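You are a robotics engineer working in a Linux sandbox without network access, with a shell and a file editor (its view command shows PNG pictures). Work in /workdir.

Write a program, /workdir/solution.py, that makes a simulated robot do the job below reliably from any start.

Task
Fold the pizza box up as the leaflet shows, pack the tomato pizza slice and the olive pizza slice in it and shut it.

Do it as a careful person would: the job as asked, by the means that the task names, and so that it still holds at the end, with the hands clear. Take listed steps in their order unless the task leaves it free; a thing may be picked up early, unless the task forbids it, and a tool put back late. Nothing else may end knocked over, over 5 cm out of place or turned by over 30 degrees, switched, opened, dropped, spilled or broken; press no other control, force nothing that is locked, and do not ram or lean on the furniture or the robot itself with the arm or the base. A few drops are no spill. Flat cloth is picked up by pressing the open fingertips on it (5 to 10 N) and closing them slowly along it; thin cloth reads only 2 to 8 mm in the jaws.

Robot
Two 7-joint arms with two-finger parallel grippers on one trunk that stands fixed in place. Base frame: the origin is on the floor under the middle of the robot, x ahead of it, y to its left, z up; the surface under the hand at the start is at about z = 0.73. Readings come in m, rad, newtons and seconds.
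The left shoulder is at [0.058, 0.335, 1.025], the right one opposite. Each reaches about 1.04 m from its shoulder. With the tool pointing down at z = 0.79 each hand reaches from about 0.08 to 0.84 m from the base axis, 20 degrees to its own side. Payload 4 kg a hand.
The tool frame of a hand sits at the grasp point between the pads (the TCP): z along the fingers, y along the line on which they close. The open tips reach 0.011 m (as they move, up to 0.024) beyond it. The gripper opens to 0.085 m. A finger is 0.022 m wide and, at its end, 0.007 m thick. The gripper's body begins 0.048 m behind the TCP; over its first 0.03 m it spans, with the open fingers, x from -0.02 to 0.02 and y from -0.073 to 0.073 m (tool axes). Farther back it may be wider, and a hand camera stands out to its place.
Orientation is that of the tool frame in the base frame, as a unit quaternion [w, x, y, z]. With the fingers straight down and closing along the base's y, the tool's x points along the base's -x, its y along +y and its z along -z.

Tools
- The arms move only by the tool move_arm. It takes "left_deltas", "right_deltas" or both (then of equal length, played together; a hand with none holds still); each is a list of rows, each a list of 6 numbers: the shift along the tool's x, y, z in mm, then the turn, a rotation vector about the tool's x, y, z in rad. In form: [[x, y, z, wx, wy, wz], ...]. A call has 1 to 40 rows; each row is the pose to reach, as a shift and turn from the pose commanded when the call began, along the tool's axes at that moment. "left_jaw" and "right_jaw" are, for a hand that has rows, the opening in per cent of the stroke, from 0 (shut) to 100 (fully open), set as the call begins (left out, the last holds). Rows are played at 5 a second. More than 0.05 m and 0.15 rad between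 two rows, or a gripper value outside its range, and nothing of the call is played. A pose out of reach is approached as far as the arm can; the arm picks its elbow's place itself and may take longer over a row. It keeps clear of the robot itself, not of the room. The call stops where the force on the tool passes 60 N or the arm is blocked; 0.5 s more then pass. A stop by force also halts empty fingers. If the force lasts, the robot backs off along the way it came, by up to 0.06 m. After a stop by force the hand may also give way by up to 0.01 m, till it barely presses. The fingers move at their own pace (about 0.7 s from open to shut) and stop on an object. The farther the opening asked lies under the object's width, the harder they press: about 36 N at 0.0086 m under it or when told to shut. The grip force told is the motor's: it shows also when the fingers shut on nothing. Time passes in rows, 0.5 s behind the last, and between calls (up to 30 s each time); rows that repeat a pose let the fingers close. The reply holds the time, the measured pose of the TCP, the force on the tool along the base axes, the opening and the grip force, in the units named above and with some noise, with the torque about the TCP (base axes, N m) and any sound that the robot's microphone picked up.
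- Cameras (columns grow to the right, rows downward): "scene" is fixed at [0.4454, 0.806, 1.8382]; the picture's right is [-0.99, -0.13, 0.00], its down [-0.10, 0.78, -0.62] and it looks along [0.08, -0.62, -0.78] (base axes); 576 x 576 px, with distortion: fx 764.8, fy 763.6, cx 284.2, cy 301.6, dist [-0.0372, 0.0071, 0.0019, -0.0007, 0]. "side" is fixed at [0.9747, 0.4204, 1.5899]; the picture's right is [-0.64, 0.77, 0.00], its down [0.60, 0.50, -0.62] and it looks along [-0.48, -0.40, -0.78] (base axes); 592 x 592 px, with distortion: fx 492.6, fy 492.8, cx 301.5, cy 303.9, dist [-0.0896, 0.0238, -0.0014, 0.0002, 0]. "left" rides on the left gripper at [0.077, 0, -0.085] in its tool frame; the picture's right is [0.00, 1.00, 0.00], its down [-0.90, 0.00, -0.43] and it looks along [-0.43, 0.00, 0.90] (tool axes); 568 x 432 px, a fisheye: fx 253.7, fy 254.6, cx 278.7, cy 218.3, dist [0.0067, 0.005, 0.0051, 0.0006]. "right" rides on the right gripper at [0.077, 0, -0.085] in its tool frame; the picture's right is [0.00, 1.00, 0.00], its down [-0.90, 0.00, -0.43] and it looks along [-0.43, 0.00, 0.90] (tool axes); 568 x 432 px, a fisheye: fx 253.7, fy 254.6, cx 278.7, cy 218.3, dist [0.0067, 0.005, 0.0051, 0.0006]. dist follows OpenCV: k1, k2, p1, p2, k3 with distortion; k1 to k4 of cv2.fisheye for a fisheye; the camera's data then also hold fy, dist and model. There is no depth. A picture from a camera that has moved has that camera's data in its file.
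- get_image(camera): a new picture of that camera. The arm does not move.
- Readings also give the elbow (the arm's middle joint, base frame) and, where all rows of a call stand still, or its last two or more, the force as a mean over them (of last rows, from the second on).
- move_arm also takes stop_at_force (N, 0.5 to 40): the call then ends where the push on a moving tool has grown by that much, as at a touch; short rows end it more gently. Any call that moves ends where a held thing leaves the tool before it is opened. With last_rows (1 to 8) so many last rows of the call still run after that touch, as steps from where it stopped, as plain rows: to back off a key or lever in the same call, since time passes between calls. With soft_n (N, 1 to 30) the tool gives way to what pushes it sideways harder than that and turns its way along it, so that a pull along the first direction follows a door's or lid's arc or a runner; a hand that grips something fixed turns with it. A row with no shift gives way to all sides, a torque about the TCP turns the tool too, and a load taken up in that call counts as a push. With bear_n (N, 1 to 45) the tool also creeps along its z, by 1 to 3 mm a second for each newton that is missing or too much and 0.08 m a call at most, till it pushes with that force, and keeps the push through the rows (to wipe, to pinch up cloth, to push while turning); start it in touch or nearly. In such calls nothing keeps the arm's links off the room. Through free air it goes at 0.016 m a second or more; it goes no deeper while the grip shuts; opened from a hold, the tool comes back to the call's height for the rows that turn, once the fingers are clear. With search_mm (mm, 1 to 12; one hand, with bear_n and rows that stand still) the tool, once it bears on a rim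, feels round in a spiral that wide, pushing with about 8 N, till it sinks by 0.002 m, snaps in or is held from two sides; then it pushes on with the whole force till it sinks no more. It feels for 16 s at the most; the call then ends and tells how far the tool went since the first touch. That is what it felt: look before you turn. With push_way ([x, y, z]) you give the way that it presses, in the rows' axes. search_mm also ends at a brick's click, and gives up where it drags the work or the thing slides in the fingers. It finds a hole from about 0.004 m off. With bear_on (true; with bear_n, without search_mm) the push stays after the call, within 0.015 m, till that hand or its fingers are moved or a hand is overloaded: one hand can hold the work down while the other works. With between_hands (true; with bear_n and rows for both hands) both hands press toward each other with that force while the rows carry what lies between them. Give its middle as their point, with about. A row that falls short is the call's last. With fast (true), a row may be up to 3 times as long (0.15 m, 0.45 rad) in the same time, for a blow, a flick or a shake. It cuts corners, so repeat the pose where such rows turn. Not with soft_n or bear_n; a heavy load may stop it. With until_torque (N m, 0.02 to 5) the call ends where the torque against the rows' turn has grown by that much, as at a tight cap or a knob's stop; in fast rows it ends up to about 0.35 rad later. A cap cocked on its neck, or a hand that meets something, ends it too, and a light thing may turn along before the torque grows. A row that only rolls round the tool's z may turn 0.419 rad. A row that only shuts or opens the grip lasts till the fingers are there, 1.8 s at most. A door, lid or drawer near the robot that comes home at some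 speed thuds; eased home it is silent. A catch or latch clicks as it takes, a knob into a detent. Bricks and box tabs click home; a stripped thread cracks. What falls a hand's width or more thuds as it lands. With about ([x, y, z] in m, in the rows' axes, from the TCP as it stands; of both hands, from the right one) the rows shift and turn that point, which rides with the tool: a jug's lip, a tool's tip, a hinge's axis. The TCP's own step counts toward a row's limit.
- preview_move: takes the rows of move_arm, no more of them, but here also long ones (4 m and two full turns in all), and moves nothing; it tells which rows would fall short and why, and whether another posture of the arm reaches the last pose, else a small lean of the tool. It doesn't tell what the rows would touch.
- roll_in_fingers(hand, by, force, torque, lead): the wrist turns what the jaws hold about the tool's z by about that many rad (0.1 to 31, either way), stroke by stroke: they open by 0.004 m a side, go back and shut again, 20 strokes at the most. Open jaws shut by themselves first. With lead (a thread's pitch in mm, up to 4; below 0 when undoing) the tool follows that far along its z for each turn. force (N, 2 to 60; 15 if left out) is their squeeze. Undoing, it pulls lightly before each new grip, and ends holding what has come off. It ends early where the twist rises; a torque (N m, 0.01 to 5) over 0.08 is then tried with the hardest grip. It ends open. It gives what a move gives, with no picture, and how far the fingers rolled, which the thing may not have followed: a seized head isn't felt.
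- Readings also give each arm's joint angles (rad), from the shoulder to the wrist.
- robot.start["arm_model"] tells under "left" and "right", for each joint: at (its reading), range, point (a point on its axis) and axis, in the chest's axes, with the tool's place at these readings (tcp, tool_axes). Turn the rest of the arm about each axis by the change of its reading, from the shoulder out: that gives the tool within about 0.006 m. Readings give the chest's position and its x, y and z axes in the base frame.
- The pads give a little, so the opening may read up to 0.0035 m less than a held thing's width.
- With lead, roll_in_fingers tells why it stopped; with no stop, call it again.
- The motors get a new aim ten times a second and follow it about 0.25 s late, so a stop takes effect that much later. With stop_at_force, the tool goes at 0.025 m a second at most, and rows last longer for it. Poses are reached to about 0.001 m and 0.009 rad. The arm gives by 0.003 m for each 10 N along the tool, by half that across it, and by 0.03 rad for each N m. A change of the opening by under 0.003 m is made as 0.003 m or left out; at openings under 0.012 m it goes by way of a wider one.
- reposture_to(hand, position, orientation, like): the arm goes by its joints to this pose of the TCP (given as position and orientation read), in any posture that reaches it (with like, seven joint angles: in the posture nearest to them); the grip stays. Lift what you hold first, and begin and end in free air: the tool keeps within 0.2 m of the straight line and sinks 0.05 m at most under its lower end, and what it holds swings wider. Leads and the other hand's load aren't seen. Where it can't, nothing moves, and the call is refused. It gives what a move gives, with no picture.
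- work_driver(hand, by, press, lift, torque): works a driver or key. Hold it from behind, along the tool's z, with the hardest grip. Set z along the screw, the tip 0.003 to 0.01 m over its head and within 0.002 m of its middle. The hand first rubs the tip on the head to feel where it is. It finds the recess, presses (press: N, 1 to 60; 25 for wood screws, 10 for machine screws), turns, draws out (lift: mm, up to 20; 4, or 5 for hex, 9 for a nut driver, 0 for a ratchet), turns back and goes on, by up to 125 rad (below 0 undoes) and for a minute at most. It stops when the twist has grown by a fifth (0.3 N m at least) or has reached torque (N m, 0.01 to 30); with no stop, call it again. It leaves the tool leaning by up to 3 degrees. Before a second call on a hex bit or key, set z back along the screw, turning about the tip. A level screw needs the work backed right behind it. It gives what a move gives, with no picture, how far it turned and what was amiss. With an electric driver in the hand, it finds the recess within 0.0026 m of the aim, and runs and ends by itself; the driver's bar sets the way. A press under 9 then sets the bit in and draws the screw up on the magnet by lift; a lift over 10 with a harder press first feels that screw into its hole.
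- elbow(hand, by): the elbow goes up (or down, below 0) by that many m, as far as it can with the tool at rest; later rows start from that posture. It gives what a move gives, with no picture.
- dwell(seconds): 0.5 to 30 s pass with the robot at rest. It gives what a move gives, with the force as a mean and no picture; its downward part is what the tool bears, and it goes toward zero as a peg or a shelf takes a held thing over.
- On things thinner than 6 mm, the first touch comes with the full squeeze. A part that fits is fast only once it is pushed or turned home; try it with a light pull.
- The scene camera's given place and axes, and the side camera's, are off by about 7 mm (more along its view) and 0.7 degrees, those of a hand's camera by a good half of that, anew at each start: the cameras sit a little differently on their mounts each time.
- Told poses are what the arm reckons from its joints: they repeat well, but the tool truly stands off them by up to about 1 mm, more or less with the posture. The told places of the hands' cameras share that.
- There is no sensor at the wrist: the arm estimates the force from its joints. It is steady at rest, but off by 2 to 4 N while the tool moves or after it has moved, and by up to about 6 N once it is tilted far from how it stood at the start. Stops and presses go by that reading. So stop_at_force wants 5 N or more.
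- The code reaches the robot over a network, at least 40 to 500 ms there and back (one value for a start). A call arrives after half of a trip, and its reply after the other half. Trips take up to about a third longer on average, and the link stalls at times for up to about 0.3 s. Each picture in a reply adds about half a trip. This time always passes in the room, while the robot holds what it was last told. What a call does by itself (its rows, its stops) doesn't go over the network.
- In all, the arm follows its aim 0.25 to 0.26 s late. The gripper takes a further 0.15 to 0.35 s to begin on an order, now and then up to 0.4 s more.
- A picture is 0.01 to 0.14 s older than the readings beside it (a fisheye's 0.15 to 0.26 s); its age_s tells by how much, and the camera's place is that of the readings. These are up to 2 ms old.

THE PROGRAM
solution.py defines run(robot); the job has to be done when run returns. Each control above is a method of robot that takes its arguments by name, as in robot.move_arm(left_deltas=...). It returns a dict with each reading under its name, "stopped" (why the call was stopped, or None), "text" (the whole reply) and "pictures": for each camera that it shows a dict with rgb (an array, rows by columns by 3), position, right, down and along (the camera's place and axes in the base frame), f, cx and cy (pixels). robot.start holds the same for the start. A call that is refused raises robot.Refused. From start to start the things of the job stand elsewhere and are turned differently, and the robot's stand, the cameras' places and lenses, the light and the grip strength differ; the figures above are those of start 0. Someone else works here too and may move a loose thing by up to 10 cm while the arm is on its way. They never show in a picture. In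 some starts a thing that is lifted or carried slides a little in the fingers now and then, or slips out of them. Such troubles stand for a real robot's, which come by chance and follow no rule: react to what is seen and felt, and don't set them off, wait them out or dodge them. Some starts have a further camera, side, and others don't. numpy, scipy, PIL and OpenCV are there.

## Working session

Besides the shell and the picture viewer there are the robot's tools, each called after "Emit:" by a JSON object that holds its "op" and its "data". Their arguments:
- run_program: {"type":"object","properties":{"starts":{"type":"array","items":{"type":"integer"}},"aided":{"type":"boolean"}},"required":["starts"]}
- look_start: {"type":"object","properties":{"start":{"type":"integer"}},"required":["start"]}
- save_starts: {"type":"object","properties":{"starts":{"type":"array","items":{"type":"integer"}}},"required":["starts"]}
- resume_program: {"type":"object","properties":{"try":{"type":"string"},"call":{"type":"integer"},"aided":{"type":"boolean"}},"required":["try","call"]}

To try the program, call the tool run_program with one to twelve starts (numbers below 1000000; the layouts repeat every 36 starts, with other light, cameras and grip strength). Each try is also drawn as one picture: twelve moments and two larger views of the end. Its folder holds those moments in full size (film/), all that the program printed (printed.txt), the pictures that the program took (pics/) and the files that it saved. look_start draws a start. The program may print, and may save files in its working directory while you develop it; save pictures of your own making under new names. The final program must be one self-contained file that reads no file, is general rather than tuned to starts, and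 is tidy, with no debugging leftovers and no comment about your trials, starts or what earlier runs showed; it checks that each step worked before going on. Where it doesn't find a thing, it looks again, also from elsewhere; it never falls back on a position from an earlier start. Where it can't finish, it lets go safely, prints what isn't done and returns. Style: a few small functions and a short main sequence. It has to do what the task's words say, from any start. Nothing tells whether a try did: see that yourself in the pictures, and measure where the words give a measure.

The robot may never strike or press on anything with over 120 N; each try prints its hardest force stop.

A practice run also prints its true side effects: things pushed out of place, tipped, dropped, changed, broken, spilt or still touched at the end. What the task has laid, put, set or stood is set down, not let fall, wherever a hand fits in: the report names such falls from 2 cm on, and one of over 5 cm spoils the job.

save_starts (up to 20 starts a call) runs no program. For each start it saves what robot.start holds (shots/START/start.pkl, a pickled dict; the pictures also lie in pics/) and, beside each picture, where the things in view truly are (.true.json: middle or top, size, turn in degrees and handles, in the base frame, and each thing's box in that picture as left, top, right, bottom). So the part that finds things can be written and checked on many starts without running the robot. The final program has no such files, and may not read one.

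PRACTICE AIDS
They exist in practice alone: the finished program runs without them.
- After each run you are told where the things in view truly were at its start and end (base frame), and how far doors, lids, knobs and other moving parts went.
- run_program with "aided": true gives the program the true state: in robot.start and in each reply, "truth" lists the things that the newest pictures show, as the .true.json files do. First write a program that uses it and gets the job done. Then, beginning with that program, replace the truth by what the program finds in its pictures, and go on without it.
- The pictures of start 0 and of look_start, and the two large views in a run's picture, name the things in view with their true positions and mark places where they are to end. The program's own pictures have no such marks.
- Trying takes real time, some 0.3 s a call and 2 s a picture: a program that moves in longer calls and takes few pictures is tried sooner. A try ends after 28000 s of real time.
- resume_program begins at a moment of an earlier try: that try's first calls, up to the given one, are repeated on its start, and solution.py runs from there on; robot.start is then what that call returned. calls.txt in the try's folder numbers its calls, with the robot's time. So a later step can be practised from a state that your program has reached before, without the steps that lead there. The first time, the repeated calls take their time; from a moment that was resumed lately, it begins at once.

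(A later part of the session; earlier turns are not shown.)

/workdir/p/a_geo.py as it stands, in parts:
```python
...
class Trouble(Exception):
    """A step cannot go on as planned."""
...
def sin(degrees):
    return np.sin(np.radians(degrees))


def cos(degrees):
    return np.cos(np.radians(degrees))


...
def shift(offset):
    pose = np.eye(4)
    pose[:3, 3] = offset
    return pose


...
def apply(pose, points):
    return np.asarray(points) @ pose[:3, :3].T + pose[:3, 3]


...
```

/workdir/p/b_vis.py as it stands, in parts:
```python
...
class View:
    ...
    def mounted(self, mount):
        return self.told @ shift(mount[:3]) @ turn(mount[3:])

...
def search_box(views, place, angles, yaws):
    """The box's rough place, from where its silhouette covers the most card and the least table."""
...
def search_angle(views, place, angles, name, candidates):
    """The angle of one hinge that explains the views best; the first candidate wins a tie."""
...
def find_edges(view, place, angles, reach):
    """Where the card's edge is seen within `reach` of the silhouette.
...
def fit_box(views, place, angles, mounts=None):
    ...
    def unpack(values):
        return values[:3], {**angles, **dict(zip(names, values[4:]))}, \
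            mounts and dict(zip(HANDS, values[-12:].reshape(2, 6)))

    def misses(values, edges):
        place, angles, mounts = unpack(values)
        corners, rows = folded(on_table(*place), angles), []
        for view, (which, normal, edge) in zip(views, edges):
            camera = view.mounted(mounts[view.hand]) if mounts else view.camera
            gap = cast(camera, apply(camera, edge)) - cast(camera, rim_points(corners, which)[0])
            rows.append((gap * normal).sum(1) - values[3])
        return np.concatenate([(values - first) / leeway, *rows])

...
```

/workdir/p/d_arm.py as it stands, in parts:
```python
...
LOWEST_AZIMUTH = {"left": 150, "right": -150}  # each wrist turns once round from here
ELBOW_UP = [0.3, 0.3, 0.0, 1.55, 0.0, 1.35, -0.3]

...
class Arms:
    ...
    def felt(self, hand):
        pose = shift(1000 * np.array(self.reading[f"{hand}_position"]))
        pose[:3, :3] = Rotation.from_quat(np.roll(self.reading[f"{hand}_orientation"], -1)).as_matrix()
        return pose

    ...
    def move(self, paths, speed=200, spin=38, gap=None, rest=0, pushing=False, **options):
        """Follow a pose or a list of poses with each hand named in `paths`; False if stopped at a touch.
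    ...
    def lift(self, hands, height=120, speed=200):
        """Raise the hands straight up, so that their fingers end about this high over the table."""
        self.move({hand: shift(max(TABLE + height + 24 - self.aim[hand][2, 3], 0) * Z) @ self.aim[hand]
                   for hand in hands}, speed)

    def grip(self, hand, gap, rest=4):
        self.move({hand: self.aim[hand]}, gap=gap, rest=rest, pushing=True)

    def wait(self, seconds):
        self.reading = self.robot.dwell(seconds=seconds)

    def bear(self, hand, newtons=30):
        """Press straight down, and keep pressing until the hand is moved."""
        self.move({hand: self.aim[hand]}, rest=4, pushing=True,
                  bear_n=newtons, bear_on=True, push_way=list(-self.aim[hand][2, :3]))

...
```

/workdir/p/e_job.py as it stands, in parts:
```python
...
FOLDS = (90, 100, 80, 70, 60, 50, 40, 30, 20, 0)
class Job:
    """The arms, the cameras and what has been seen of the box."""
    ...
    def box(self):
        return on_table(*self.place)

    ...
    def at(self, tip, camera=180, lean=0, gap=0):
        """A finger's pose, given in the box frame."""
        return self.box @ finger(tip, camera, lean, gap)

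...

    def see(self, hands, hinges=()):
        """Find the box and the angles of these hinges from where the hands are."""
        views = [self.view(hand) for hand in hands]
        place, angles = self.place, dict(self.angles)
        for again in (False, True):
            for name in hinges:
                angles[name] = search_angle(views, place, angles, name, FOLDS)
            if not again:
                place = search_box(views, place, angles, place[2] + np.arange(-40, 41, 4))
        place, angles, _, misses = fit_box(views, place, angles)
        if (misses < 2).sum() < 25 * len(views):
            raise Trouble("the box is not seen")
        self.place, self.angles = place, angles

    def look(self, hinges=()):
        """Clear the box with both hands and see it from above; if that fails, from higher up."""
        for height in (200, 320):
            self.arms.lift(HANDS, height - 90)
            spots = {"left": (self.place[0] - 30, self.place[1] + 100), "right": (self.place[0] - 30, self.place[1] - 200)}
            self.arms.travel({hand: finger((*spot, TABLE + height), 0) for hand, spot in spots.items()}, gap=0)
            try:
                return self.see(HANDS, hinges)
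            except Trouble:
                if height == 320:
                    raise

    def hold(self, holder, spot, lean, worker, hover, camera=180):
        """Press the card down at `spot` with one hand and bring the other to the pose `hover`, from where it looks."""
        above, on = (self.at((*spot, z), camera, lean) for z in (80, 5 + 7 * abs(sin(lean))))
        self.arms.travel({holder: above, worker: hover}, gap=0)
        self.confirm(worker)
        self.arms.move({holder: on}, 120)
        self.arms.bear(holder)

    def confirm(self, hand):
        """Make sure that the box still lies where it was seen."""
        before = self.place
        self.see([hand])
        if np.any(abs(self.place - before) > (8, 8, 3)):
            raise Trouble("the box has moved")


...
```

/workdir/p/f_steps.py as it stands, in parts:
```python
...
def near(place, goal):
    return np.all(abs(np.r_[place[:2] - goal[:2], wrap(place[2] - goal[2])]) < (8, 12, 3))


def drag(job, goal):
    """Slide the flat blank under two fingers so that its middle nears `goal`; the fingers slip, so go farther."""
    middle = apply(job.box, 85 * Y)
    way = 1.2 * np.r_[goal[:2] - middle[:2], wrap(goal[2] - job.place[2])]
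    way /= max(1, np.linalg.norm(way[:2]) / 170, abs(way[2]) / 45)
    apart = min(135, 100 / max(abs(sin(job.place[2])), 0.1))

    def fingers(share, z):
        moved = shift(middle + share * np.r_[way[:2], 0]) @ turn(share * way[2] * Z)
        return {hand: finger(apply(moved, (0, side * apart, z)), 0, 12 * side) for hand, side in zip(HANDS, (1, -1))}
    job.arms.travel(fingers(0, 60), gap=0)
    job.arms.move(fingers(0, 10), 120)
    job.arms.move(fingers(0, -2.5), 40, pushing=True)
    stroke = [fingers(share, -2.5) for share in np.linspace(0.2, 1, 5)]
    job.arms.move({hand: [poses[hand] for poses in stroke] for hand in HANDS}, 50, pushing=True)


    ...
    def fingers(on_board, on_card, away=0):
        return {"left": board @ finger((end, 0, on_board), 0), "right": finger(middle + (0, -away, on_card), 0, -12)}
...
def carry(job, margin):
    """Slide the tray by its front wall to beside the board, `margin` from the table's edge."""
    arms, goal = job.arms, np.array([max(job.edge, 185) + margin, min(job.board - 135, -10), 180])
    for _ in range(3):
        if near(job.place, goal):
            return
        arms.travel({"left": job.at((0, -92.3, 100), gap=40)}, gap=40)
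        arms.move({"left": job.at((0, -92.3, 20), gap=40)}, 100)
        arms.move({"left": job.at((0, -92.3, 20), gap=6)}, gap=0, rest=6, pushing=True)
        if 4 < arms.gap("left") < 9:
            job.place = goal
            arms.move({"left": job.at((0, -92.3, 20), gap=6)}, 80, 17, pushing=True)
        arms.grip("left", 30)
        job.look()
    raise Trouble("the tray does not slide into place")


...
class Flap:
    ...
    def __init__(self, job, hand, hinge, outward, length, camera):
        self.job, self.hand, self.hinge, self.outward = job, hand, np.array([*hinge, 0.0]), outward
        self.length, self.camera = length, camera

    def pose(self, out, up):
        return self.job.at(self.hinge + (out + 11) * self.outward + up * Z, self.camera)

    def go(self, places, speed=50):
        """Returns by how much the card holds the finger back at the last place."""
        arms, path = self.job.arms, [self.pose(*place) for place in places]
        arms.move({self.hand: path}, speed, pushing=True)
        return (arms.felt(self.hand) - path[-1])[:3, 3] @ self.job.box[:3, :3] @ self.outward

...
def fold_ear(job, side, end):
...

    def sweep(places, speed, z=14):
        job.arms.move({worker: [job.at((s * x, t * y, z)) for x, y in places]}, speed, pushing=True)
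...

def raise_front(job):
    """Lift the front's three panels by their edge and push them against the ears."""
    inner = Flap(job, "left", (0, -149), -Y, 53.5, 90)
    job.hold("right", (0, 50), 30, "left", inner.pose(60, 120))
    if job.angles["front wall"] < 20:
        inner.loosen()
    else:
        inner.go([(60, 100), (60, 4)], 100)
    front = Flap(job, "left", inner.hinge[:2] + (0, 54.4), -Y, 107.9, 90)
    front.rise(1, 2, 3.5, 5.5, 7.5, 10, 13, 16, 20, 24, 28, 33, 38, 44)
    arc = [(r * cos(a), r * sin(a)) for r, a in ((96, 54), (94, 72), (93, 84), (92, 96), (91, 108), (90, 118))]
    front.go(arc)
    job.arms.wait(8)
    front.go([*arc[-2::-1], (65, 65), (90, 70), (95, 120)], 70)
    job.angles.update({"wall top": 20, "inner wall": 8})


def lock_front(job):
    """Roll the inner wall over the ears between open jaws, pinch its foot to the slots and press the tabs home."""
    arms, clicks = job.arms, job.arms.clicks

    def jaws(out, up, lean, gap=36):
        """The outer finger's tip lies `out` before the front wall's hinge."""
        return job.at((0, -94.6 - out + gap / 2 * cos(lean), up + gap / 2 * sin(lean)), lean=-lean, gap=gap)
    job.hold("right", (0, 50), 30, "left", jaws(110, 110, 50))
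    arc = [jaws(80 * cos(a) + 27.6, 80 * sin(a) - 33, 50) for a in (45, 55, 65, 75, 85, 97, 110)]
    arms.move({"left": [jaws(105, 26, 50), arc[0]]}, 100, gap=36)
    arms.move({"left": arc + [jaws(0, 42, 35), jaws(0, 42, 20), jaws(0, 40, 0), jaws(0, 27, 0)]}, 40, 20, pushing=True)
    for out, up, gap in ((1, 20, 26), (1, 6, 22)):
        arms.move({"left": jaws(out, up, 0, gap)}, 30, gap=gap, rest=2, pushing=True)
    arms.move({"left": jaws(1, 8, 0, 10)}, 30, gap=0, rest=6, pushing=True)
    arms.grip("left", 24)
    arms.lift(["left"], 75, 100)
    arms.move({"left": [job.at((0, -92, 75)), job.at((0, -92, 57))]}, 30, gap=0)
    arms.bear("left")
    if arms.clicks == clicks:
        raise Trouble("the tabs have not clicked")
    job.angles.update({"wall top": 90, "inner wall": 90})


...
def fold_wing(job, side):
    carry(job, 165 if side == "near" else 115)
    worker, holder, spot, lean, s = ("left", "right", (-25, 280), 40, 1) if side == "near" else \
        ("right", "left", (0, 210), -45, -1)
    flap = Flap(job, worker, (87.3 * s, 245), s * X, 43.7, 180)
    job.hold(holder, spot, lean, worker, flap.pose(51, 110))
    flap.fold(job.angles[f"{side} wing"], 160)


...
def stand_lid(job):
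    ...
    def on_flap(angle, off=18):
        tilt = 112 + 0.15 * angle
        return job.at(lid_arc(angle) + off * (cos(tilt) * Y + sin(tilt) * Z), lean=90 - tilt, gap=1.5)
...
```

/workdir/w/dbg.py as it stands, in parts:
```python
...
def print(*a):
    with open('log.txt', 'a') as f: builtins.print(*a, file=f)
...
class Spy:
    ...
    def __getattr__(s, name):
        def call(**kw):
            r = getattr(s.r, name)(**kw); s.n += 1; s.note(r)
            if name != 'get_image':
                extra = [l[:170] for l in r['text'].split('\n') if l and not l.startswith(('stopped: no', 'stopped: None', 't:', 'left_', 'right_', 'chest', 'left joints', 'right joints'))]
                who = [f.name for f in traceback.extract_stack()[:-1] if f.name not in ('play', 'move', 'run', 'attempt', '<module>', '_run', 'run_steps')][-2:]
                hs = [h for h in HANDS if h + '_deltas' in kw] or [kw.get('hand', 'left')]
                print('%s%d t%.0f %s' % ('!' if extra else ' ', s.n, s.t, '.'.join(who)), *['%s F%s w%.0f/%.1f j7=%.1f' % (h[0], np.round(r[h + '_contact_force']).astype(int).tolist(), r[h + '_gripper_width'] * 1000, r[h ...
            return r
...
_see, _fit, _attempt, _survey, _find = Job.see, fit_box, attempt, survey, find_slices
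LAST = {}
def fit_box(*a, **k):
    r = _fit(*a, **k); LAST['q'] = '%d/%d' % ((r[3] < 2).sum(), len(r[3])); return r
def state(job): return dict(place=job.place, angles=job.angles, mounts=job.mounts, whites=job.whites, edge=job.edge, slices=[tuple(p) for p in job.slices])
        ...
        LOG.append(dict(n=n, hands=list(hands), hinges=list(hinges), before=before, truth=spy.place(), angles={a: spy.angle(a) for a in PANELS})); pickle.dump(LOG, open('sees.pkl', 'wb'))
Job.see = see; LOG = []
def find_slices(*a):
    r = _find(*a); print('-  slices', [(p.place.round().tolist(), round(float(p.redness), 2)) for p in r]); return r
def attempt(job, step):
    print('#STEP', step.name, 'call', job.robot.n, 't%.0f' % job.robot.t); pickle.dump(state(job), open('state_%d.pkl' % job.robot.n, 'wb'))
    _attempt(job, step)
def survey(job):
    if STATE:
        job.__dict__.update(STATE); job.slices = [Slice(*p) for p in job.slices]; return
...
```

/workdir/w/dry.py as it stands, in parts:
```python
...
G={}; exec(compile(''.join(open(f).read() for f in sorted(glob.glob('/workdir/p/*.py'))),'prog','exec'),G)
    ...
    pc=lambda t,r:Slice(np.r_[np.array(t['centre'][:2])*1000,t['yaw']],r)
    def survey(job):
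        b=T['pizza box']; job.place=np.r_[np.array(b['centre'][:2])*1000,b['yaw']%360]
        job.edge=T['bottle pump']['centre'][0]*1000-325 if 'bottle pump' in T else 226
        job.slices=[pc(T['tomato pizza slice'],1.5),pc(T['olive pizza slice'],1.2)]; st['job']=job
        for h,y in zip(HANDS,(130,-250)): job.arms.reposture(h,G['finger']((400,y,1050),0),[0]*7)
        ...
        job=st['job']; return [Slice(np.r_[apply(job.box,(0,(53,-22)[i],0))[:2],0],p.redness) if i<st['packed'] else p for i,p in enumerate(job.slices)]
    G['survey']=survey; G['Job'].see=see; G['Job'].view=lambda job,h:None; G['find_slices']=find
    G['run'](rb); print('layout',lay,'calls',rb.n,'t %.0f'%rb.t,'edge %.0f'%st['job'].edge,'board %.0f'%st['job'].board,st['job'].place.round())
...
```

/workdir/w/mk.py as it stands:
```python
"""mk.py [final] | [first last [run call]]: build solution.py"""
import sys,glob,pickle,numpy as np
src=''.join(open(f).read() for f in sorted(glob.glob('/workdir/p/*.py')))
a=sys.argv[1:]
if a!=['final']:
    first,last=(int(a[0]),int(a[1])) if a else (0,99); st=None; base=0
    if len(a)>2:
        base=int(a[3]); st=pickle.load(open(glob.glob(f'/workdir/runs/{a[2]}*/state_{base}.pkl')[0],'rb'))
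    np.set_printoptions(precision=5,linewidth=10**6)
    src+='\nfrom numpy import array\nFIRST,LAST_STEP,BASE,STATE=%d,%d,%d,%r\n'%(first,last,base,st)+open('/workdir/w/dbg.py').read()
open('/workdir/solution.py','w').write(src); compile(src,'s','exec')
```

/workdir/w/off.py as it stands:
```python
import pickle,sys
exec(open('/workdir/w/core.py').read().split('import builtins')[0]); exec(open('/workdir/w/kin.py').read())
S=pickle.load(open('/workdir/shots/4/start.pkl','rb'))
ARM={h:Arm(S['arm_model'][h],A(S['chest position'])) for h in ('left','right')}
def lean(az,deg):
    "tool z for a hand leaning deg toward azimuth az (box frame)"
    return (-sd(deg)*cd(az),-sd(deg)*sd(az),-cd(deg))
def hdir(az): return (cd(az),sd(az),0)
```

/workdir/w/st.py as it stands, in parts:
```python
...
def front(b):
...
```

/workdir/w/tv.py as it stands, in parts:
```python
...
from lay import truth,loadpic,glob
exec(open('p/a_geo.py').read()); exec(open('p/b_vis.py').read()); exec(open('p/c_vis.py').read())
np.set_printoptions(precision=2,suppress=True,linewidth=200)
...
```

View /workdir/w/a.png

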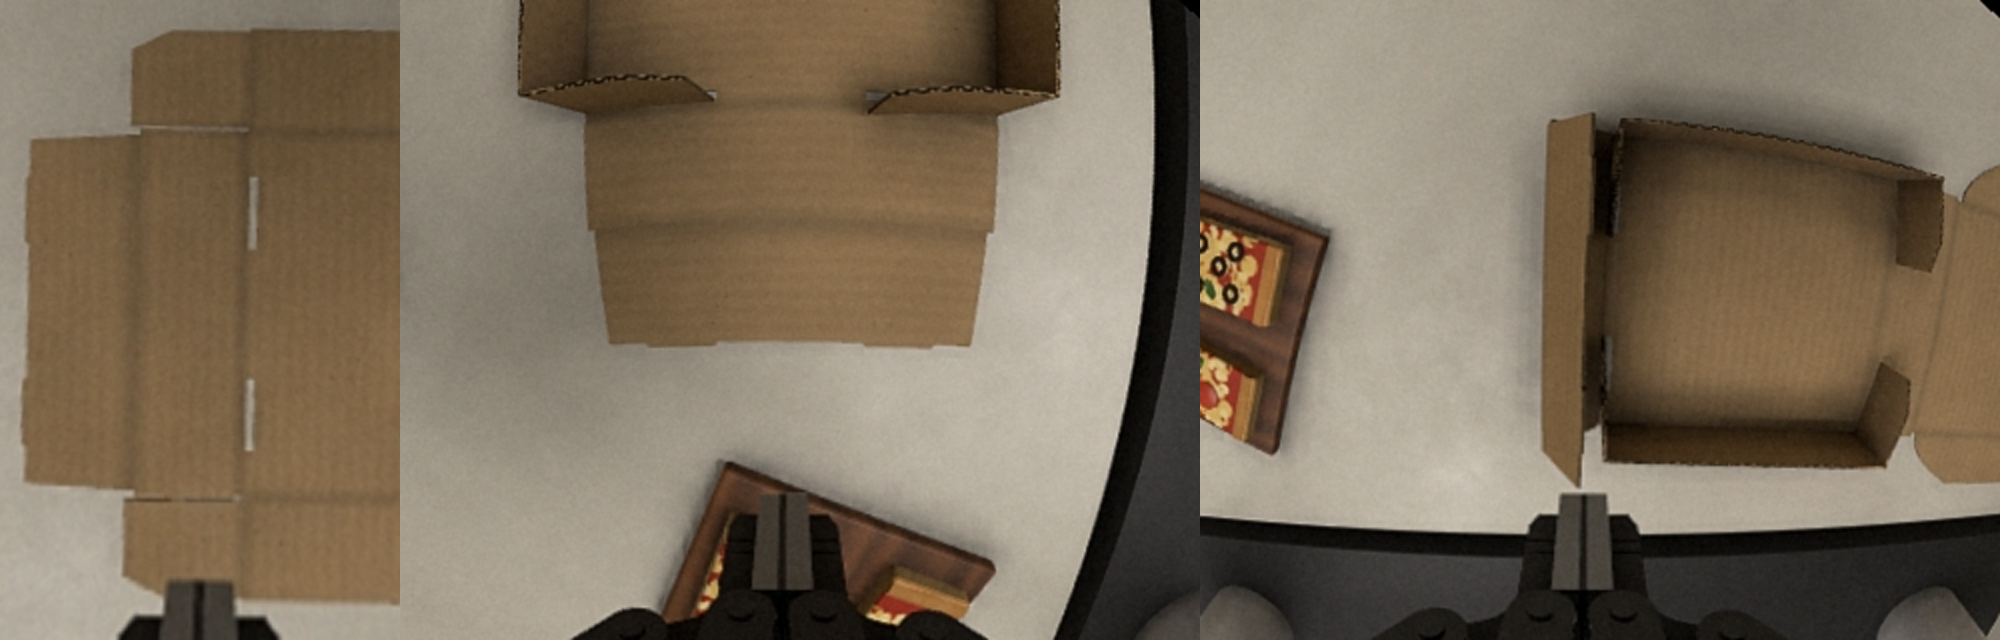

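```bash
cd /workdir; cat > w/ed.py <<'E'
def sub(f,a,b,n=1):
    f='/workdir/'+f; s=open(f).read(); assert s.count(a)>=1,(f,a); open(f,'w').write(s.replace(a,b) if n==0 else s.replace(a,b,n))
def between(f,a,b,new):
    f='/workdir/'+f; s=open(f).read(); i=s.index(a); j=s.index(b,i+1) if b else len(s); open(f,'w').write(s[:i]+new+s[j:])
E
python3 - <<'E'
import sys; sys.path.insert(0,'w')
from ed import *
between('p/b_vis.py','        return np.concatenate([(values - first)','\x00' and None,'''        return np.concatenate(rows)

    def cost(values, edges, scale):
        miss = misses(values, edges) / scale
        return np.r_[(values - first) / leeway, scale * np.sign(miss) * np.sqrt(np.log1p(miss ** 2))]

    values = first
    for reach in (24, 16, 10, 6):
        edges = [find_edges(view, *unpack(values)[:2], reach) for view in views]
        values = least_squares(cost, values, args=(edges, reach / 5), x_scale=np.minimum(leeway, 4), max_nfev=20).x
        for view in views if mounts else ():
            view.camera = view.mounted(unpack(values)[2][view.hand])
    return *unpack(values), abs(misses(values, edges))


''')
between('p/e_job.py','    def see(self','    def look(','''    def locate(self, views, hinges=()):
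        """The box's place, its angles and how many points of its rim are seen; a new place has to fit clearly better."""
        best = (self.place, self.angles, -20)
        found = search_box(views, self.place, self.angles, self.place[2] + np.arange(-40, 41, 4))
        for place in (self.place, found):
            angles = dict(self.angles)
            for name in hinges:
                angles[name] = search_angle(views, place, angles, name, FOLDS)
            place, angles, _, misses = fit_box(views, place, angles)
            if (misses < 2).sum() > 1.1 * best[2] + 12:
                best = (place, angles, (misses < 2).sum())
        return best

    def see(self, hands, hinges=()):
        """Find the box and the angles of these hinges from where the hands are."""
        place, angles, seen = self.locate([self.view(hand) for hand in hands], hinges)
        if seen < 50 * len(hands):
            raise Trouble("the box is not seen")
        self.place = place
        self.angles.update({name: angles[name] for name in hinges})

''')
between('p/e_job.py','        before = self.place\n','\n\ndef survey','''        place, _, seen = self.locate([self.view(hand)])
        if seen > 35 and np.any(abs(place - self.place) > (12, 10, 4)):
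            raise Trouble("the box has moved")

    def stretch(self, spot):
        """The lean toward its own side that the left hand needs to reach this spot of the box."""
        x, y, _ = apply(self.box, (*spot, 0)) - LEFT_SHOULDER
        return -np.degrees(np.arcsin(np.clip((-y - np.sqrt(max(REACH ** 2 - x ** 2, 0))) / HAND, 0, 0.6)))
''')
sub('p/d_arm.py','ELBOW_UP =','LEFT_SHOULDER, REACH, HAND = (58, 335, 1025), 705, 330  # from the shoulder to the wrist, and on to the tips\nELBOW_UP =')
sub('p/f_steps.py','< (8, 12, 3))','< (9, 14, 4))')
sub('p/f_steps.py','apart = min(135,','apart = min(205,')
sub('p/f_steps.py','fingers(0, -2.5)','fingers(0, -5)'); sub('p/f_steps.py','fingers(share, -2.5)','fingers(share, -5)')
sub('p/f_steps.py','max(job.edge, 185)','max(job.edge, 195)')
sub('p/f_steps.py','''        self.length, self.camera = length, camera
''','''        self.length, self.camera = length, camera
        self.lean = job.stretch(hinge) if hand == "left" and outward[0] else 0
''')
sub('p/f_steps.py','''(out + 11) * self.outward + up * Z, self.camera)''','''(out + 11) * self.outward + (up - 7 * sin(self.lean)) * Z, self.camera, self.lean)''')
sub('p/f_steps.py','(87.3 * s, 245)','(87.3 * s, 225 if side == "near" else 245)')
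between('p/f_steps.py','    def sweep(places','\n\ndef raise_front','''    tilt = min(job.stretch((s * x, t * y)) for x, y in ((120, 130), (48, 125), (14, 58))) if worker == "left" else 0

    def beside(x, y, z=50):
        return job.at((s * x, t * y, z), lean=tilt) @ shift((32 + tilt / 2) * Z)

    def sweep(places, speed):
        job.arms.move({worker: [beside(*place) for place in places]}, speed, pushing=True)
    job.hold(holder, spot, lean, worker, beside(120, 130, 130))
    sweep([(120, 130)], 120)
    sweep([(75, 134), (48, 120), (42, 90), (48, 66), *[(59, 59)] * 10], 50)
    sweep([(40, 58), (14, 58)], 60)
''')
sub('p/f_steps.py','tilt = 112 + 0.15 * angle','tilt = max(112 + 0.15 * angle, 90 - job.stretch((0, 320)))')
between('p/f_steps.py','    arc = [jaws(80 * cos(a)','    if arms.clicks == clicks','''    arc = [jaws(80 * cos(a) + 27.6, 80 * sin(a) - 33, 50) for a in (45, 55, 65, 75, 85, 97, 108)]
    arms.move({"left": [jaws(105, 26, 50), arc[0]]}, 100, gap=36)
    arms.move({"left": arc}, 40, 20, pushing=True)
    for up, lean, gap in ((43, 40, 30), (45, 28, 24), (46, 15, 19), (46, 0, 15), (40, 0, 15), (32, 0, 15)):
        arms.move({"left": jaws(0, up, lean, gap)}, 30, 20, gap=gap, rest=2, pushing=True)
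    arms.wait(5)
    for out, up, gap in ((1, 32, 30), (1, 24, 30), (1, 22, 22), (1, 22, 14)):
        arms.move({"left": jaws(out, up, 0, gap)}, 30, gap=gap, rest=2, pushing=True)
    arms.move({"left": jaws(0.75, 26, 0, 6)}, 30, gap=2, rest=6, pushing=True)
    for up in (22, 18, 14, 10, 6):
        arms.move({"left": jaws(0.75, up, 0, 6)}, 15, pushing=True, stop_at_force=35)
    arms.move({"left": arms.felt("left")}, pushing=True)
    arms.grip("left", 24)
    arms.lift(["left"], 75, 100)
    arms.move({"left": [job.at((0, -92, 75)), job.at((0, -92, 57))]}, 30, gap=0)
    arms.bear("left")
''')
# harness
sub('w/dbg.py','''Job.see = see; LOG = []''','''Job.see = see; LOG = []
_locate = Job.locate
def locate(job, views, hinges=()):
    if len(views) == 1: job.robot.fresh.clear()
    r = _locate(job, views, hinges); LAST['q'] = r[2]; d = r[0] - job.place
    if len(views) == 1 and (r[2] < 45 or np.any(abs(d) > (6, 6, 2))): print('*%d confirm' % job.robot.n, d, r[2])
    return r
Job.locate = locate''')
sub('w/dbg.py',"    r = _fit(*a, **k); LAST['q'] = '%d/%d' % ((r[3] < 2).sum(), len(r[3])); return r","    r = _fit(*a, **k); LAST['q'] = '%d/%d' % ((r[3] < 2).sum(), len(r[3])); return r")
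sub('w/dbg.py',"'<module>', '_run',","'<module>', '_run', '_run_code',")
sub('w/dry.py',"G['Job'].see=see;","G['Job'].see=see; G['Job'].confirm=lambda *a:0;")
E
python3 w/dry.py 28 24 6 12 19; python3 w/mk.py 8 99 044_start40 125
```

```text
layout 28 calls 237 t 548 edge 226 board -40 [ 341. -175.  180.]
    look.travel {'gap': 21.47, 'miss': 0.0, 'lim': 0.17, 'ymin': -0.58, 'xmax': 0.56}
    raise_back.fold_flap {'gap': 23.88, 'miss': 0.0, 'lim': 0.41, 'ymin': -0.62, 'xmax': 0.49}
    fold_flap.fold {'gap': 8.55, 'miss': 0.0, 'lim': 0.25, 'ymin': -0.62, 'xmax': 0.4}
layout 24 calls 237 t 546 edge 226 board -33 [ 341. -168.  180.]
    look.travel {'gap': 21.47, 'miss': 0.0, 'lim': 0.18, 'ymin': -0.57, 'xmax': 0.56}
    raise_back.fold_flap {'gap': 23.88, 'miss': 0.0, 'lim': 0.4, 'ymin': -0.62, 'xmax': 0.49}
    fold_flap.fold {'gap': 8.55, 'miss': 0.0, 'lim': 0.24, 'ymin': -0.61, 'xmax': 0.4}
    pack.pick {'gap': 999.0, 'miss': 0.0, 'lim': 0.79, 'ymin': -0.05, 'xmax': 0.63}
layout 6 calls 237 t 544 edge 226 board -31 [ 341. -166.  180.]
    look.travel {'gap': 21.47, 'miss': 0.0, 'lim': 0.18, 'ymin': -0.57, 'xmax': 0.56}
    raise_back.fold_flap {'gap': 23.88, 'miss': 0.0, 'lim': 0.4, 'ymin': -0.61, 'xmax': 0.49}
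    fold_flap.fold {'gap': 8.55, 'miss': 0.0, 'lim': 0.24, 'ymin': -0.61, 'xmax': 0.4}
    pack.pick {'gap': 999.0, 'miss': 0.0, 'lim': 0.89, 'ymin': -0.04, 'xmax': 0.71}
    pack.put {'gap': 41.0, 'miss': 0.0, 'lim': 0.92, 'ymin': -0.29, 'xmax': 0.65}
layout 12 calls 237 t 555 edge 226 board 18 [ 341. -117.  180.]
    lay_out.drag {'gap': 999.0, 'miss': 0.0, 'lim': 0.53, 'ymin': -0.62, 'xmax': 0.7}
    look.travel {'gap': 21.47, 'miss': 0.26, 'lim': 0.15, 'ymin': -0.52, 'xmax': 0.56}
    raise_back.fold_flap {'gap': 23.88, 'miss': 0.0, 'lim': 0.35, 'ymin': -0.56, 'xmax': 0.49}
    fold_flap.fold {'gap': 8.55, 'miss': 0.0, 'lim': 0.18, 'ymin': -0.56, 'xmax': 0.4}
    pack.pick {'gap': 999.0, 'miss': 0.0, 'lim': 0.74, 'ymin': 0.01, 'xmax': 0.68}
layout 19 calls 243 t 557 edge 176 board 8 [ 310. -127.  180.]
    look.travel {'gap': 21.47, 'miss': 0.05, 'lim': 0.07, 'ymin': -0.53, 'xmax': 0.52}
    fold_ear.hold {'gap': 61.15, 'miss': 0.09, 'lim': 0.26, 'ymin': -0.64, 'xmax': 0.58}
    fold_ear.sweep {'gap': 29.32, 'miss': 0.0, 'lim': 0.23, 'ymin': -0.45, 'xmax': 0.58}
    raise_back.fold_flap {'gap': 23.88, 'miss': 0.11, 'lim': 0.26, 'ymin': -0.57, 'xmax': 0.46}
    fold_flap.fold {'gap': 8.55, 'miss': 0.0, 'lim': 0.12, 'ymin': -0.57, 'xmax': 0.37}
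```

Emit:
{"op": "resume_program", "data": {"try": "044_start40", "call": 125, "aided": true}}

```text
start 40: the program ran to its end; ended at 472 s after 99 calls; force stops 0; side effects: none; picture: runs/045_start40/film.png
truly, at the start (base frame, m): pizza box middle [0.367, -0.083, 0.731], turned 180.0 degrees; tomato pizza slice middle [0.317, 0.289, 0.75], turned 62.0 degrees; pizza box inside top [0.367, -0.084, 0.732], turned 180.0 degrees; olive pizza slice middle [0.394, 0.251, 0.75], turned 67.0 degrees; bottle pump middle [0.501, 0.57, 0.796], turned 0.0 degrees; pizza box front wall middle [0.368, 0.038, 0.731], turned to -0.0 degrees (shut 90.0, open 0.0); palm brush middle [0.58, 0.575, 0.774], turned 90.0 degrees; pizza box wall top middle [0.368, 0.066, 0.731], turned to -0.0 degrees (shut 90.0, open 0.0); pizza box left side middle [0.484, -0.084, 0.731], turned to 0.0 degrees (shut 90.0, open 0.0); pizza box right side middle [0.25, -0.082, 0.731], turned to 0.0 degrees (shut 90.0, open 0.0); serving board middle [0.355, 0.27, 0.736], turned -26.0 degrees; pizza box left front ear middle [0.485, 0.038, 0.731], turned to -0.0 degrees (shut 90.0, open 0.0); pizza box inner wall middle [0.369, 0.094, 0.731], turned to -0.0 degrees (shut 90.0, open 0.0); pizza box right front ear middle [0.252, 0.039, 0.731], turned to -0.0 degrees (shut 90.0, open 0.0); pizza box back wall middle [0.366, -0.204, 0.731], turned to -0.0 degrees (shut 90.0, open 0.0); pizza box left back ear middle [0.483, -0.204, 0.731], turned to 0.0 degrees (shut 90.0, open 0.0)
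truly, at the end (base frame, m): pizza box middle [0.354, -0.099, 0.731], turned 178.0 degrees; tomato pizza slice middle [0.317, 0.289, 0.75], turned 62.0 degrees; pizza box inside top [0.354, -0.101, 0.732], turned 178.0 degrees; olive pizza slice middle [0.394, 0.251, 0.75], turned 67.0 degrees; pizza box inner wall middle [0.358, 0.005, 0.786], turned to 74.8 degrees (shut 90.0, open 0.0); pizza box wall top middle [0.359, 0.028, 0.774], turned to 31.0 degrees (shut 90.0, open 0.0); pizza box right front ear middle [0.296, -0.004, 0.757], turned to 87.4 degrees (shut 90.0, open 0.0); pizza box front wall middle [0.359, 0.011, 0.751], turned to 51.0 degrees (shut 90.0, open 0.0); pizza box left front ear middle [0.42, -0.009, 0.757], turned to 87.9 degrees (shut 90.0, open 0.0); pizza box lid middle [0.346, -0.337, 0.731], turned to 0.1 degrees (shut 90.0, open 0.0); pizza box right back ear middle [0.287, -0.193, 0.757], turned to 81.4 degrees (shut 90.0, open 0.0); pizza box right side middle [0.263, -0.096, 0.757], turned to 89.3 degrees (shut 90.0, open 0.0); pizza box back wall middle [0.35, -0.22, 0.731], turned to -0.1 degrees (shut 90.0, open 0.0); pizza box left back ear middle [0.414, -0.197, 0.757], turned to 82.8 degrees (shut 90.0, open 0.0); pizza box right lid wing middle [0.237, -0.337, 0.731], turned to 0.1 degrees (shut 90.0, open 0.0); pizza box left side middle [0.445, -0.103, 0.757], turned to 89.9 degrees (shut 90.0, open 0.0)
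truly, parts that move: pizza box front wall turns from 90 (shut) to 0 (open) degrees: -0 at the start, -0.1 to 91.4 on the way, 51 at the end; pizza box wall top turns from 90 (shut) to 0 (open) degrees: -0 at the start, -0 to 55.4 on the way, 31 at the end; pizza box left side turns from 90 (shut) to 0 (open) degrees: 0 at the start, 0 to 149.9 on the way, 89.9 at the end; pizza box right side turns from 90 (shut) to 0 (open) degrees: 0 at the start, 0 to 149.7 on the way, 89.3 at the end; pizza box left front ear turns from 90 (shut) to 0 (open) degrees: -0 at the start, -27.7 to 152.8 on the way, 87.9 at the end; pizza box inner wall turns from 90 (shut) to 0 (open) degrees: -0 at the start, -0 to 125.8 on the way, 74.8 at the end; pizza box right front ear turns from 90 (shut) to 0 (open) degrees: -0 at the start, -27.7 to 152.2 on the way, 87.4 at the end; pizza box back wall turns from 90 (shut) to 0 (open) degrees: -0 at the start, -0.4 to 0.4 on the way, -0.1 at the end
```

```bash
cd /workdir; head -34 runs/045_start40/log.txt | cut -c1-180
```

```text
#STEP the inner wall call 125 t283
 126 t286 hold.travel l F[0, 1, 1] w0/23.9 j7=0.7 r F[-1, -1, 0] w0/21.8 j7=0.7 fwall=51 wtop=18 iwall=11 nside=84 nbear=82 nfear=84 fside=83 fbear=83 ffear=88 box[354, -100, 731, 
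 128 t289 lock_front.hold r F[-1, -1, 0] w0/21.4 j7=0.9  
 129 t291 hold.bear r F[-2, -4, 30] w0/21.4 j7=0.9  
 130 t293 _run_module_as_main.lock_front l F[0, 1, 0] w36/0.1 j7=0.8  
 131 t297 _run_module_as_main.lock_front l F[1, 2, 0] w36/0.0 j7=0.7 fwall=91 wtop=31 iwall=18 nfear=100 ffear=99 
 132 t298 _run_module_as_main.lock_front l F[-1, 4, 3] w30/0.2 j7=0.6 wtop=44 iwall=23 
 133 t300 _run_module_as_main.lock_front l F[-2, 3, 2] w23/1.3 j7=0.5 wtop=52 iwall=30 nfear=97 
 134 t303 _run_module_as_main.lock_front l F[2, 3, 2] w20/2.7 j7=-0.1 wtop=43 iwall=58 nfear=94 ffear=94 
!135 t306 _run_module_as_main.lock_front l F[0, 1, 2] w16/4.1 j7=-0.5 iwall=83 fside=86 ['stopped in row 6 (left hand): the held thing left the tool; the commanded pose is now the 
 136 t307 _run_module_as_main.lock_front l F[0, 4, 6] w16/3.6 j7=-0.5  
 137 t308 _run_module_as_main.lock_front l F[0, 6, 9] w16/4.1 j7=-0.5 wtop=49 iwall=88 
!138 t310 _run_module_as_main.lock_front l F[1, 3, 1] w14/6.8 j7=-0.4 iwall=105 nfear=91 ffear=91 ['stopped in row 4 (left hand): the held thing left the tool; the commanded pose i
 139 t311 _run_module_as_main.lock_front l F[0, 9, 11] w14/5.8 j7=-0.4 nside=87 
 140 t317 lock_front.wait l F[0, 8, 10] w14/5.3 j7=-0.4  
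 141 t319 _run_module_as_main.lock_front l F[0, 0, 1] w40/2.1 j7=-0.4 fwall=87 wtop=36 iwall=90 
 142 t321 _run_module_as_main.lock_front l F[1, 2, 4] w31/1.6 j7=-0.4 fwall=90 wtop=41 iwall=98 
 143 t322 _run_module_as_main.lock_front l F[1, 4, 4] w22/2.8 j7=-0.4 iwall=109 
 144 t324 _run_module_as_main.lock_front l F[1, 4, 3] w13/4.4 j7=-0.4 wtop=46 iwall=119 
 145 t327 _run_module_as_main.lock_front l F[1, 3, -6] w6/15.8 j7=-0.4 wtop=54 iwall=126 
 146 t328 _run_module_as_main.lock_front l F[0, 4, 0] w6/15.9 j7=-0.4  
 147 t329 _run_module_as_main.lock_front l F[-1, 6, 9] w6/16.0 j7=-0.4  
 148 t331 _run_module_as_main.lock_front l F[-3, 8, 18] w6/15.4 j7=-0.4  
 149 t332 _run_module_as_main.lock_front l F[-3, 9, 22] w6/16.2 j7=-0.4  
 150 t333 _run_module_as_main.lock_front l F[-2, 10, 23] w6/16.4 j7=-0.4  
 151 t334 _run_module_as_main.lock_front l F[1, 3, 0] w6/15.7 j7=-0.4  
 152 t337 lock_front.grip l F[-1, 0, 0] w24/0.7 j7=-0.4 wtop=45 iwall=117 
 153 t338 lock_front.lift l F[0, 0, 1] w24/0.2 j7=-0.5 fwall=52 wtop=31 iwall=74 nfear=87 ffear=88 
 154 t340 _run_module_as_main.lock_front l F[0, 0, 1] w0/21.6 j7=-0.5 iwall=83 
 155 t342 lock_front.bear l F[-5, 4, 29] w0/20.2 j7=-0.5 iwall=86 nside=90 nfear=92 fside=90 ffear=93 
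the inner wall: the tabs have not clicked
 156 t343 look.lift l F[0, 1, 1] w0/22.2 j7=-0.5 r F[-1, -1, -1] w0/21.9 j7=0.7 iwall=74 nfear=87 ffear=88 
 157 t345 look.travel l F[0, 0, 1] w0/22.0 j7=-0.7 r F[-2, 1, 0] w0/21.7 j7=-0.1  
-159 see lr [ 354.  -100.5  178. ] err [-0.  -0.9  0. ] 286 fwall 103/52 iwall 14/74 fside 444/90 
```

```bash
cd /workdir; python3 - <<'E'
import sys; sys.path.insert(0,'w')
from ed import *
between('p/f_steps.py','    arc = [(r * cos(a), r * sin(a)) for r, a in ((96','    if arms.clicks == clicks','''    for p in [(56, 76), (30, 74), (8, 68), (-8, 62), (-18, 56), (-28, 53), (-36, 50), (-40, 46)]:
        front.go([p], 30)
    job.arms.wait(10)
    front.go([(-28, 58), (10, 72), (40, 78), (50, 120)], 60)
    job.angles.update({"wall top": 50, "inner wall": 10})


def lock_front(job):
    """Roll the inner wall over the ears between open jaws, pinch its foot to the slots and press the tabs home."""
    arms, clicks = job.arms, job.arms.clicks

    def jaws(out, up, gap=28):
        """The outer finger's tip lies `out` before the front wall's hinge."""
        return job.at((0, -94.6 - out + gap / 2, up), gap=gap)
    job.hold("right", (0, 50), 30, "left", jaws(90, 125))
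    arms.move({"left": jaws(85, 72)}, 100, gap=28)
    for p in ((60, 72), (35, 64), (18, 57), (3, 55), (2, 40), (1.5, 25), (1.5, 12), (1.5, 4)):
        arms.move({"left": jaws(*p)}, 30, pushing=True)
    arms.move({"left": jaws(1.5, 4, 16)}, 10, gap=16, rest=2, pushing=True)
    arms.move({"left": jaws(0.75, 4, 6)}, 10, gap=0, rest=6, pushing=True)
    arms.wait(3)
    arms.grip("left", 24)
    arms.lift(["left"], 75, 100)
    arms.move({"left": [job.at((0, -92, 75)), job.at((0, -92, 57))]}, 30, gap=0)
    arms.bear("left")
''')
sub('w/dbg.py',"'_run_code',","'_run_code', '_run_module_as_main',")
E
python3 - <<'E'
import pickle
f='/workdir/runs/044_start40/state_108.pkl'; s=pickle.load(open(f,'rb')); s['angles']['far side']=85; pickle.dump(s,open(f,'wb'))
E
python3 w/dry.py q 4; python3 w/mk.py 7 99 044_start40 108
```

```text
layout 4 calls 236 t 538 edge 176 board 161 [310 -10 180]
```

Emit:
{"op": "resume_program", "data": {"try": "044_start40", "call": 108, "aided": true}}

```text
start 40: the program ran to its end; ended at 516 s after 131 calls; force stops 0; side effects: none; picture: runs/046_start40/film.png
truly, at the start (base frame, m): pizza box middle [0.367, -0.083, 0.731], turned 180.0 degrees; tomato pizza slice middle [0.317, 0.289, 0.75], turned 62.0 degrees; pizza box inside top [0.367, -0.084, 0.732], turned 180.0 degrees; olive pizza slice middle [0.394, 0.251, 0.75], turned 67.0 degrees; bottle pump middle [0.501, 0.57, 0.796], turned 0.0 degrees; pizza box front wall middle [0.368, 0.038, 0.731], turned to -0.0 degrees (shut 90.0, open 0.0); palm brush middle [0.58, 0.575, 0.774], turned 90.0 degrees; pizza box wall top middle [0.368, 0.066, 0.731], turned to -0.0 degrees (shut 90.0, open 0.0); pizza box left side middle [0.484, -0.084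, 0.731], turned to 0.0 degrees (shut 90.0, open 0.0); pizza box right side middle [0.25, -0.082, 0.731], turned to 0.0 degrees (shut 90.0, open 0.0); serving board middle [0.355, 0.27, 0.736], turned -26.0 degrees; pizza box left front ear middle [0.485, 0.038, 0.731], turned to -0.0 degrees (shut 90.0, open 0.0); pizza box inner wall middle [0.369, 0.094, 0.731], turned to -0.0 degrees (shut 90.0, open 0.0); pizza box right front ear middle [0.252, 0.039, 0.731], turned to -0.0 degrees (shut 90.0, open 0.0); pizza box back wall middle [0.366, -0.204, 0.731], turned to -0.0 degrees (shut 90.0, open 0.0); pizza box left back ear middle [0.483, -0.204, 0.731], turned to 0.0 degrees (shut 90.0, open 0.0)
truly, at the end (base frame, m): pizza box middle [0.354, -0.1, 0.731], turned 178.0 degrees; tomato pizza slice middle [0.317, 0.289, 0.75], turned 62.0 degrees; pizza box inside top [0.354, -0.101, 0.732], turned 178.0 degrees; olive pizza slice middle [0.394, 0.251, 0.75], turned 67.0 degrees; pizza box inner wall middle [0.358, 0.009, 0.787], turned to 72.4 degrees (shut 90.0, open 0.0); pizza box wall top middle [0.359, 0.03, 0.772], turned to 29.4 degrees (shut 90.0, open 0.0); pizza box right front ear middle [0.296, -0.004, 0.757], turned to 86.9 degrees (shut 90.0, open 0.0); pizza box front wall middle [0.358, 0.012, 0.75], turned to 47.4 degrees (shut 90.0, open 0.0); pizza box left front ear middle [0.419, -0.009, 0.757], turned to 87.9 degrees (shut 90.0, open 0.0); pizza box lid middle [0.346, -0.337, 0.731], turned to -0.1 degrees (shut 90.0, open 0.0); pizza box right back ear middle [0.287, -0.194, 0.757], turned to 81.3 degrees (shut 90.0, open 0.0); pizza box right side middle [0.263, -0.096, 0.757], turned to 89.1 degrees (shut 90.0, open 0.0); pizza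 box back wall middle [0.35, -0.22, 0.731], turned to 0.1 degrees (shut 90.0, open 0.0); pizza box left back ear middle [0.414, -0.198, 0.757], turned to 82.8 degrees (shut 90.0, open 0.0); pizza box right lid wing middle [0.237, -0.337, 0.731], turned to 0.1 degrees (shut 90.0, open 0.0); pizza box left side middle [0.445, -0.103, 0.757], turned to 89.9 degrees (shut 90.0, open 0.0)
truly, parts that move: pizza box front wall turns from 90 (shut) to 0 (open) degrees: -0 at the start, -0.1 to 90.6 on the way, 47.4 at the end; pizza box wall top turns from 90 (shut) to 0 (open) degrees: -0 at the start, -0 to 55.2 on the way, 29.4 at the end; pizza box left side turns from 90 (shut) to 0 (open) degrees: 0 at the start, 0 to 149.9 on the way, 89.9 at the end; pizza box right side turns from 90 (shut) to 0 (open) degrees: 0 at the start, 0 to 149.7 on the way, 89.1 at the end; pizza box left front ear turns from 90 (shut) to 0 (open) degrees: -0 at the start, -27.7 to 152.8 on the way, 87.9 at the end; pizza box inner wall turns from 90 (shut) to 0 (open) degrees: -0 at the start, -0 to 126.5 on the way, 72.4 at the end; pizza box right front ear turns from 90 (shut) to 0 (open) degrees: -0 at the start, -27.7 to 152.2 on the way, 86.9 at the end; pizza box back wall turns from 90 (shut) to 0 (open) degrees: -0 at the start, -0.4 to 0.3 on the way, 0.1 at the end
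```

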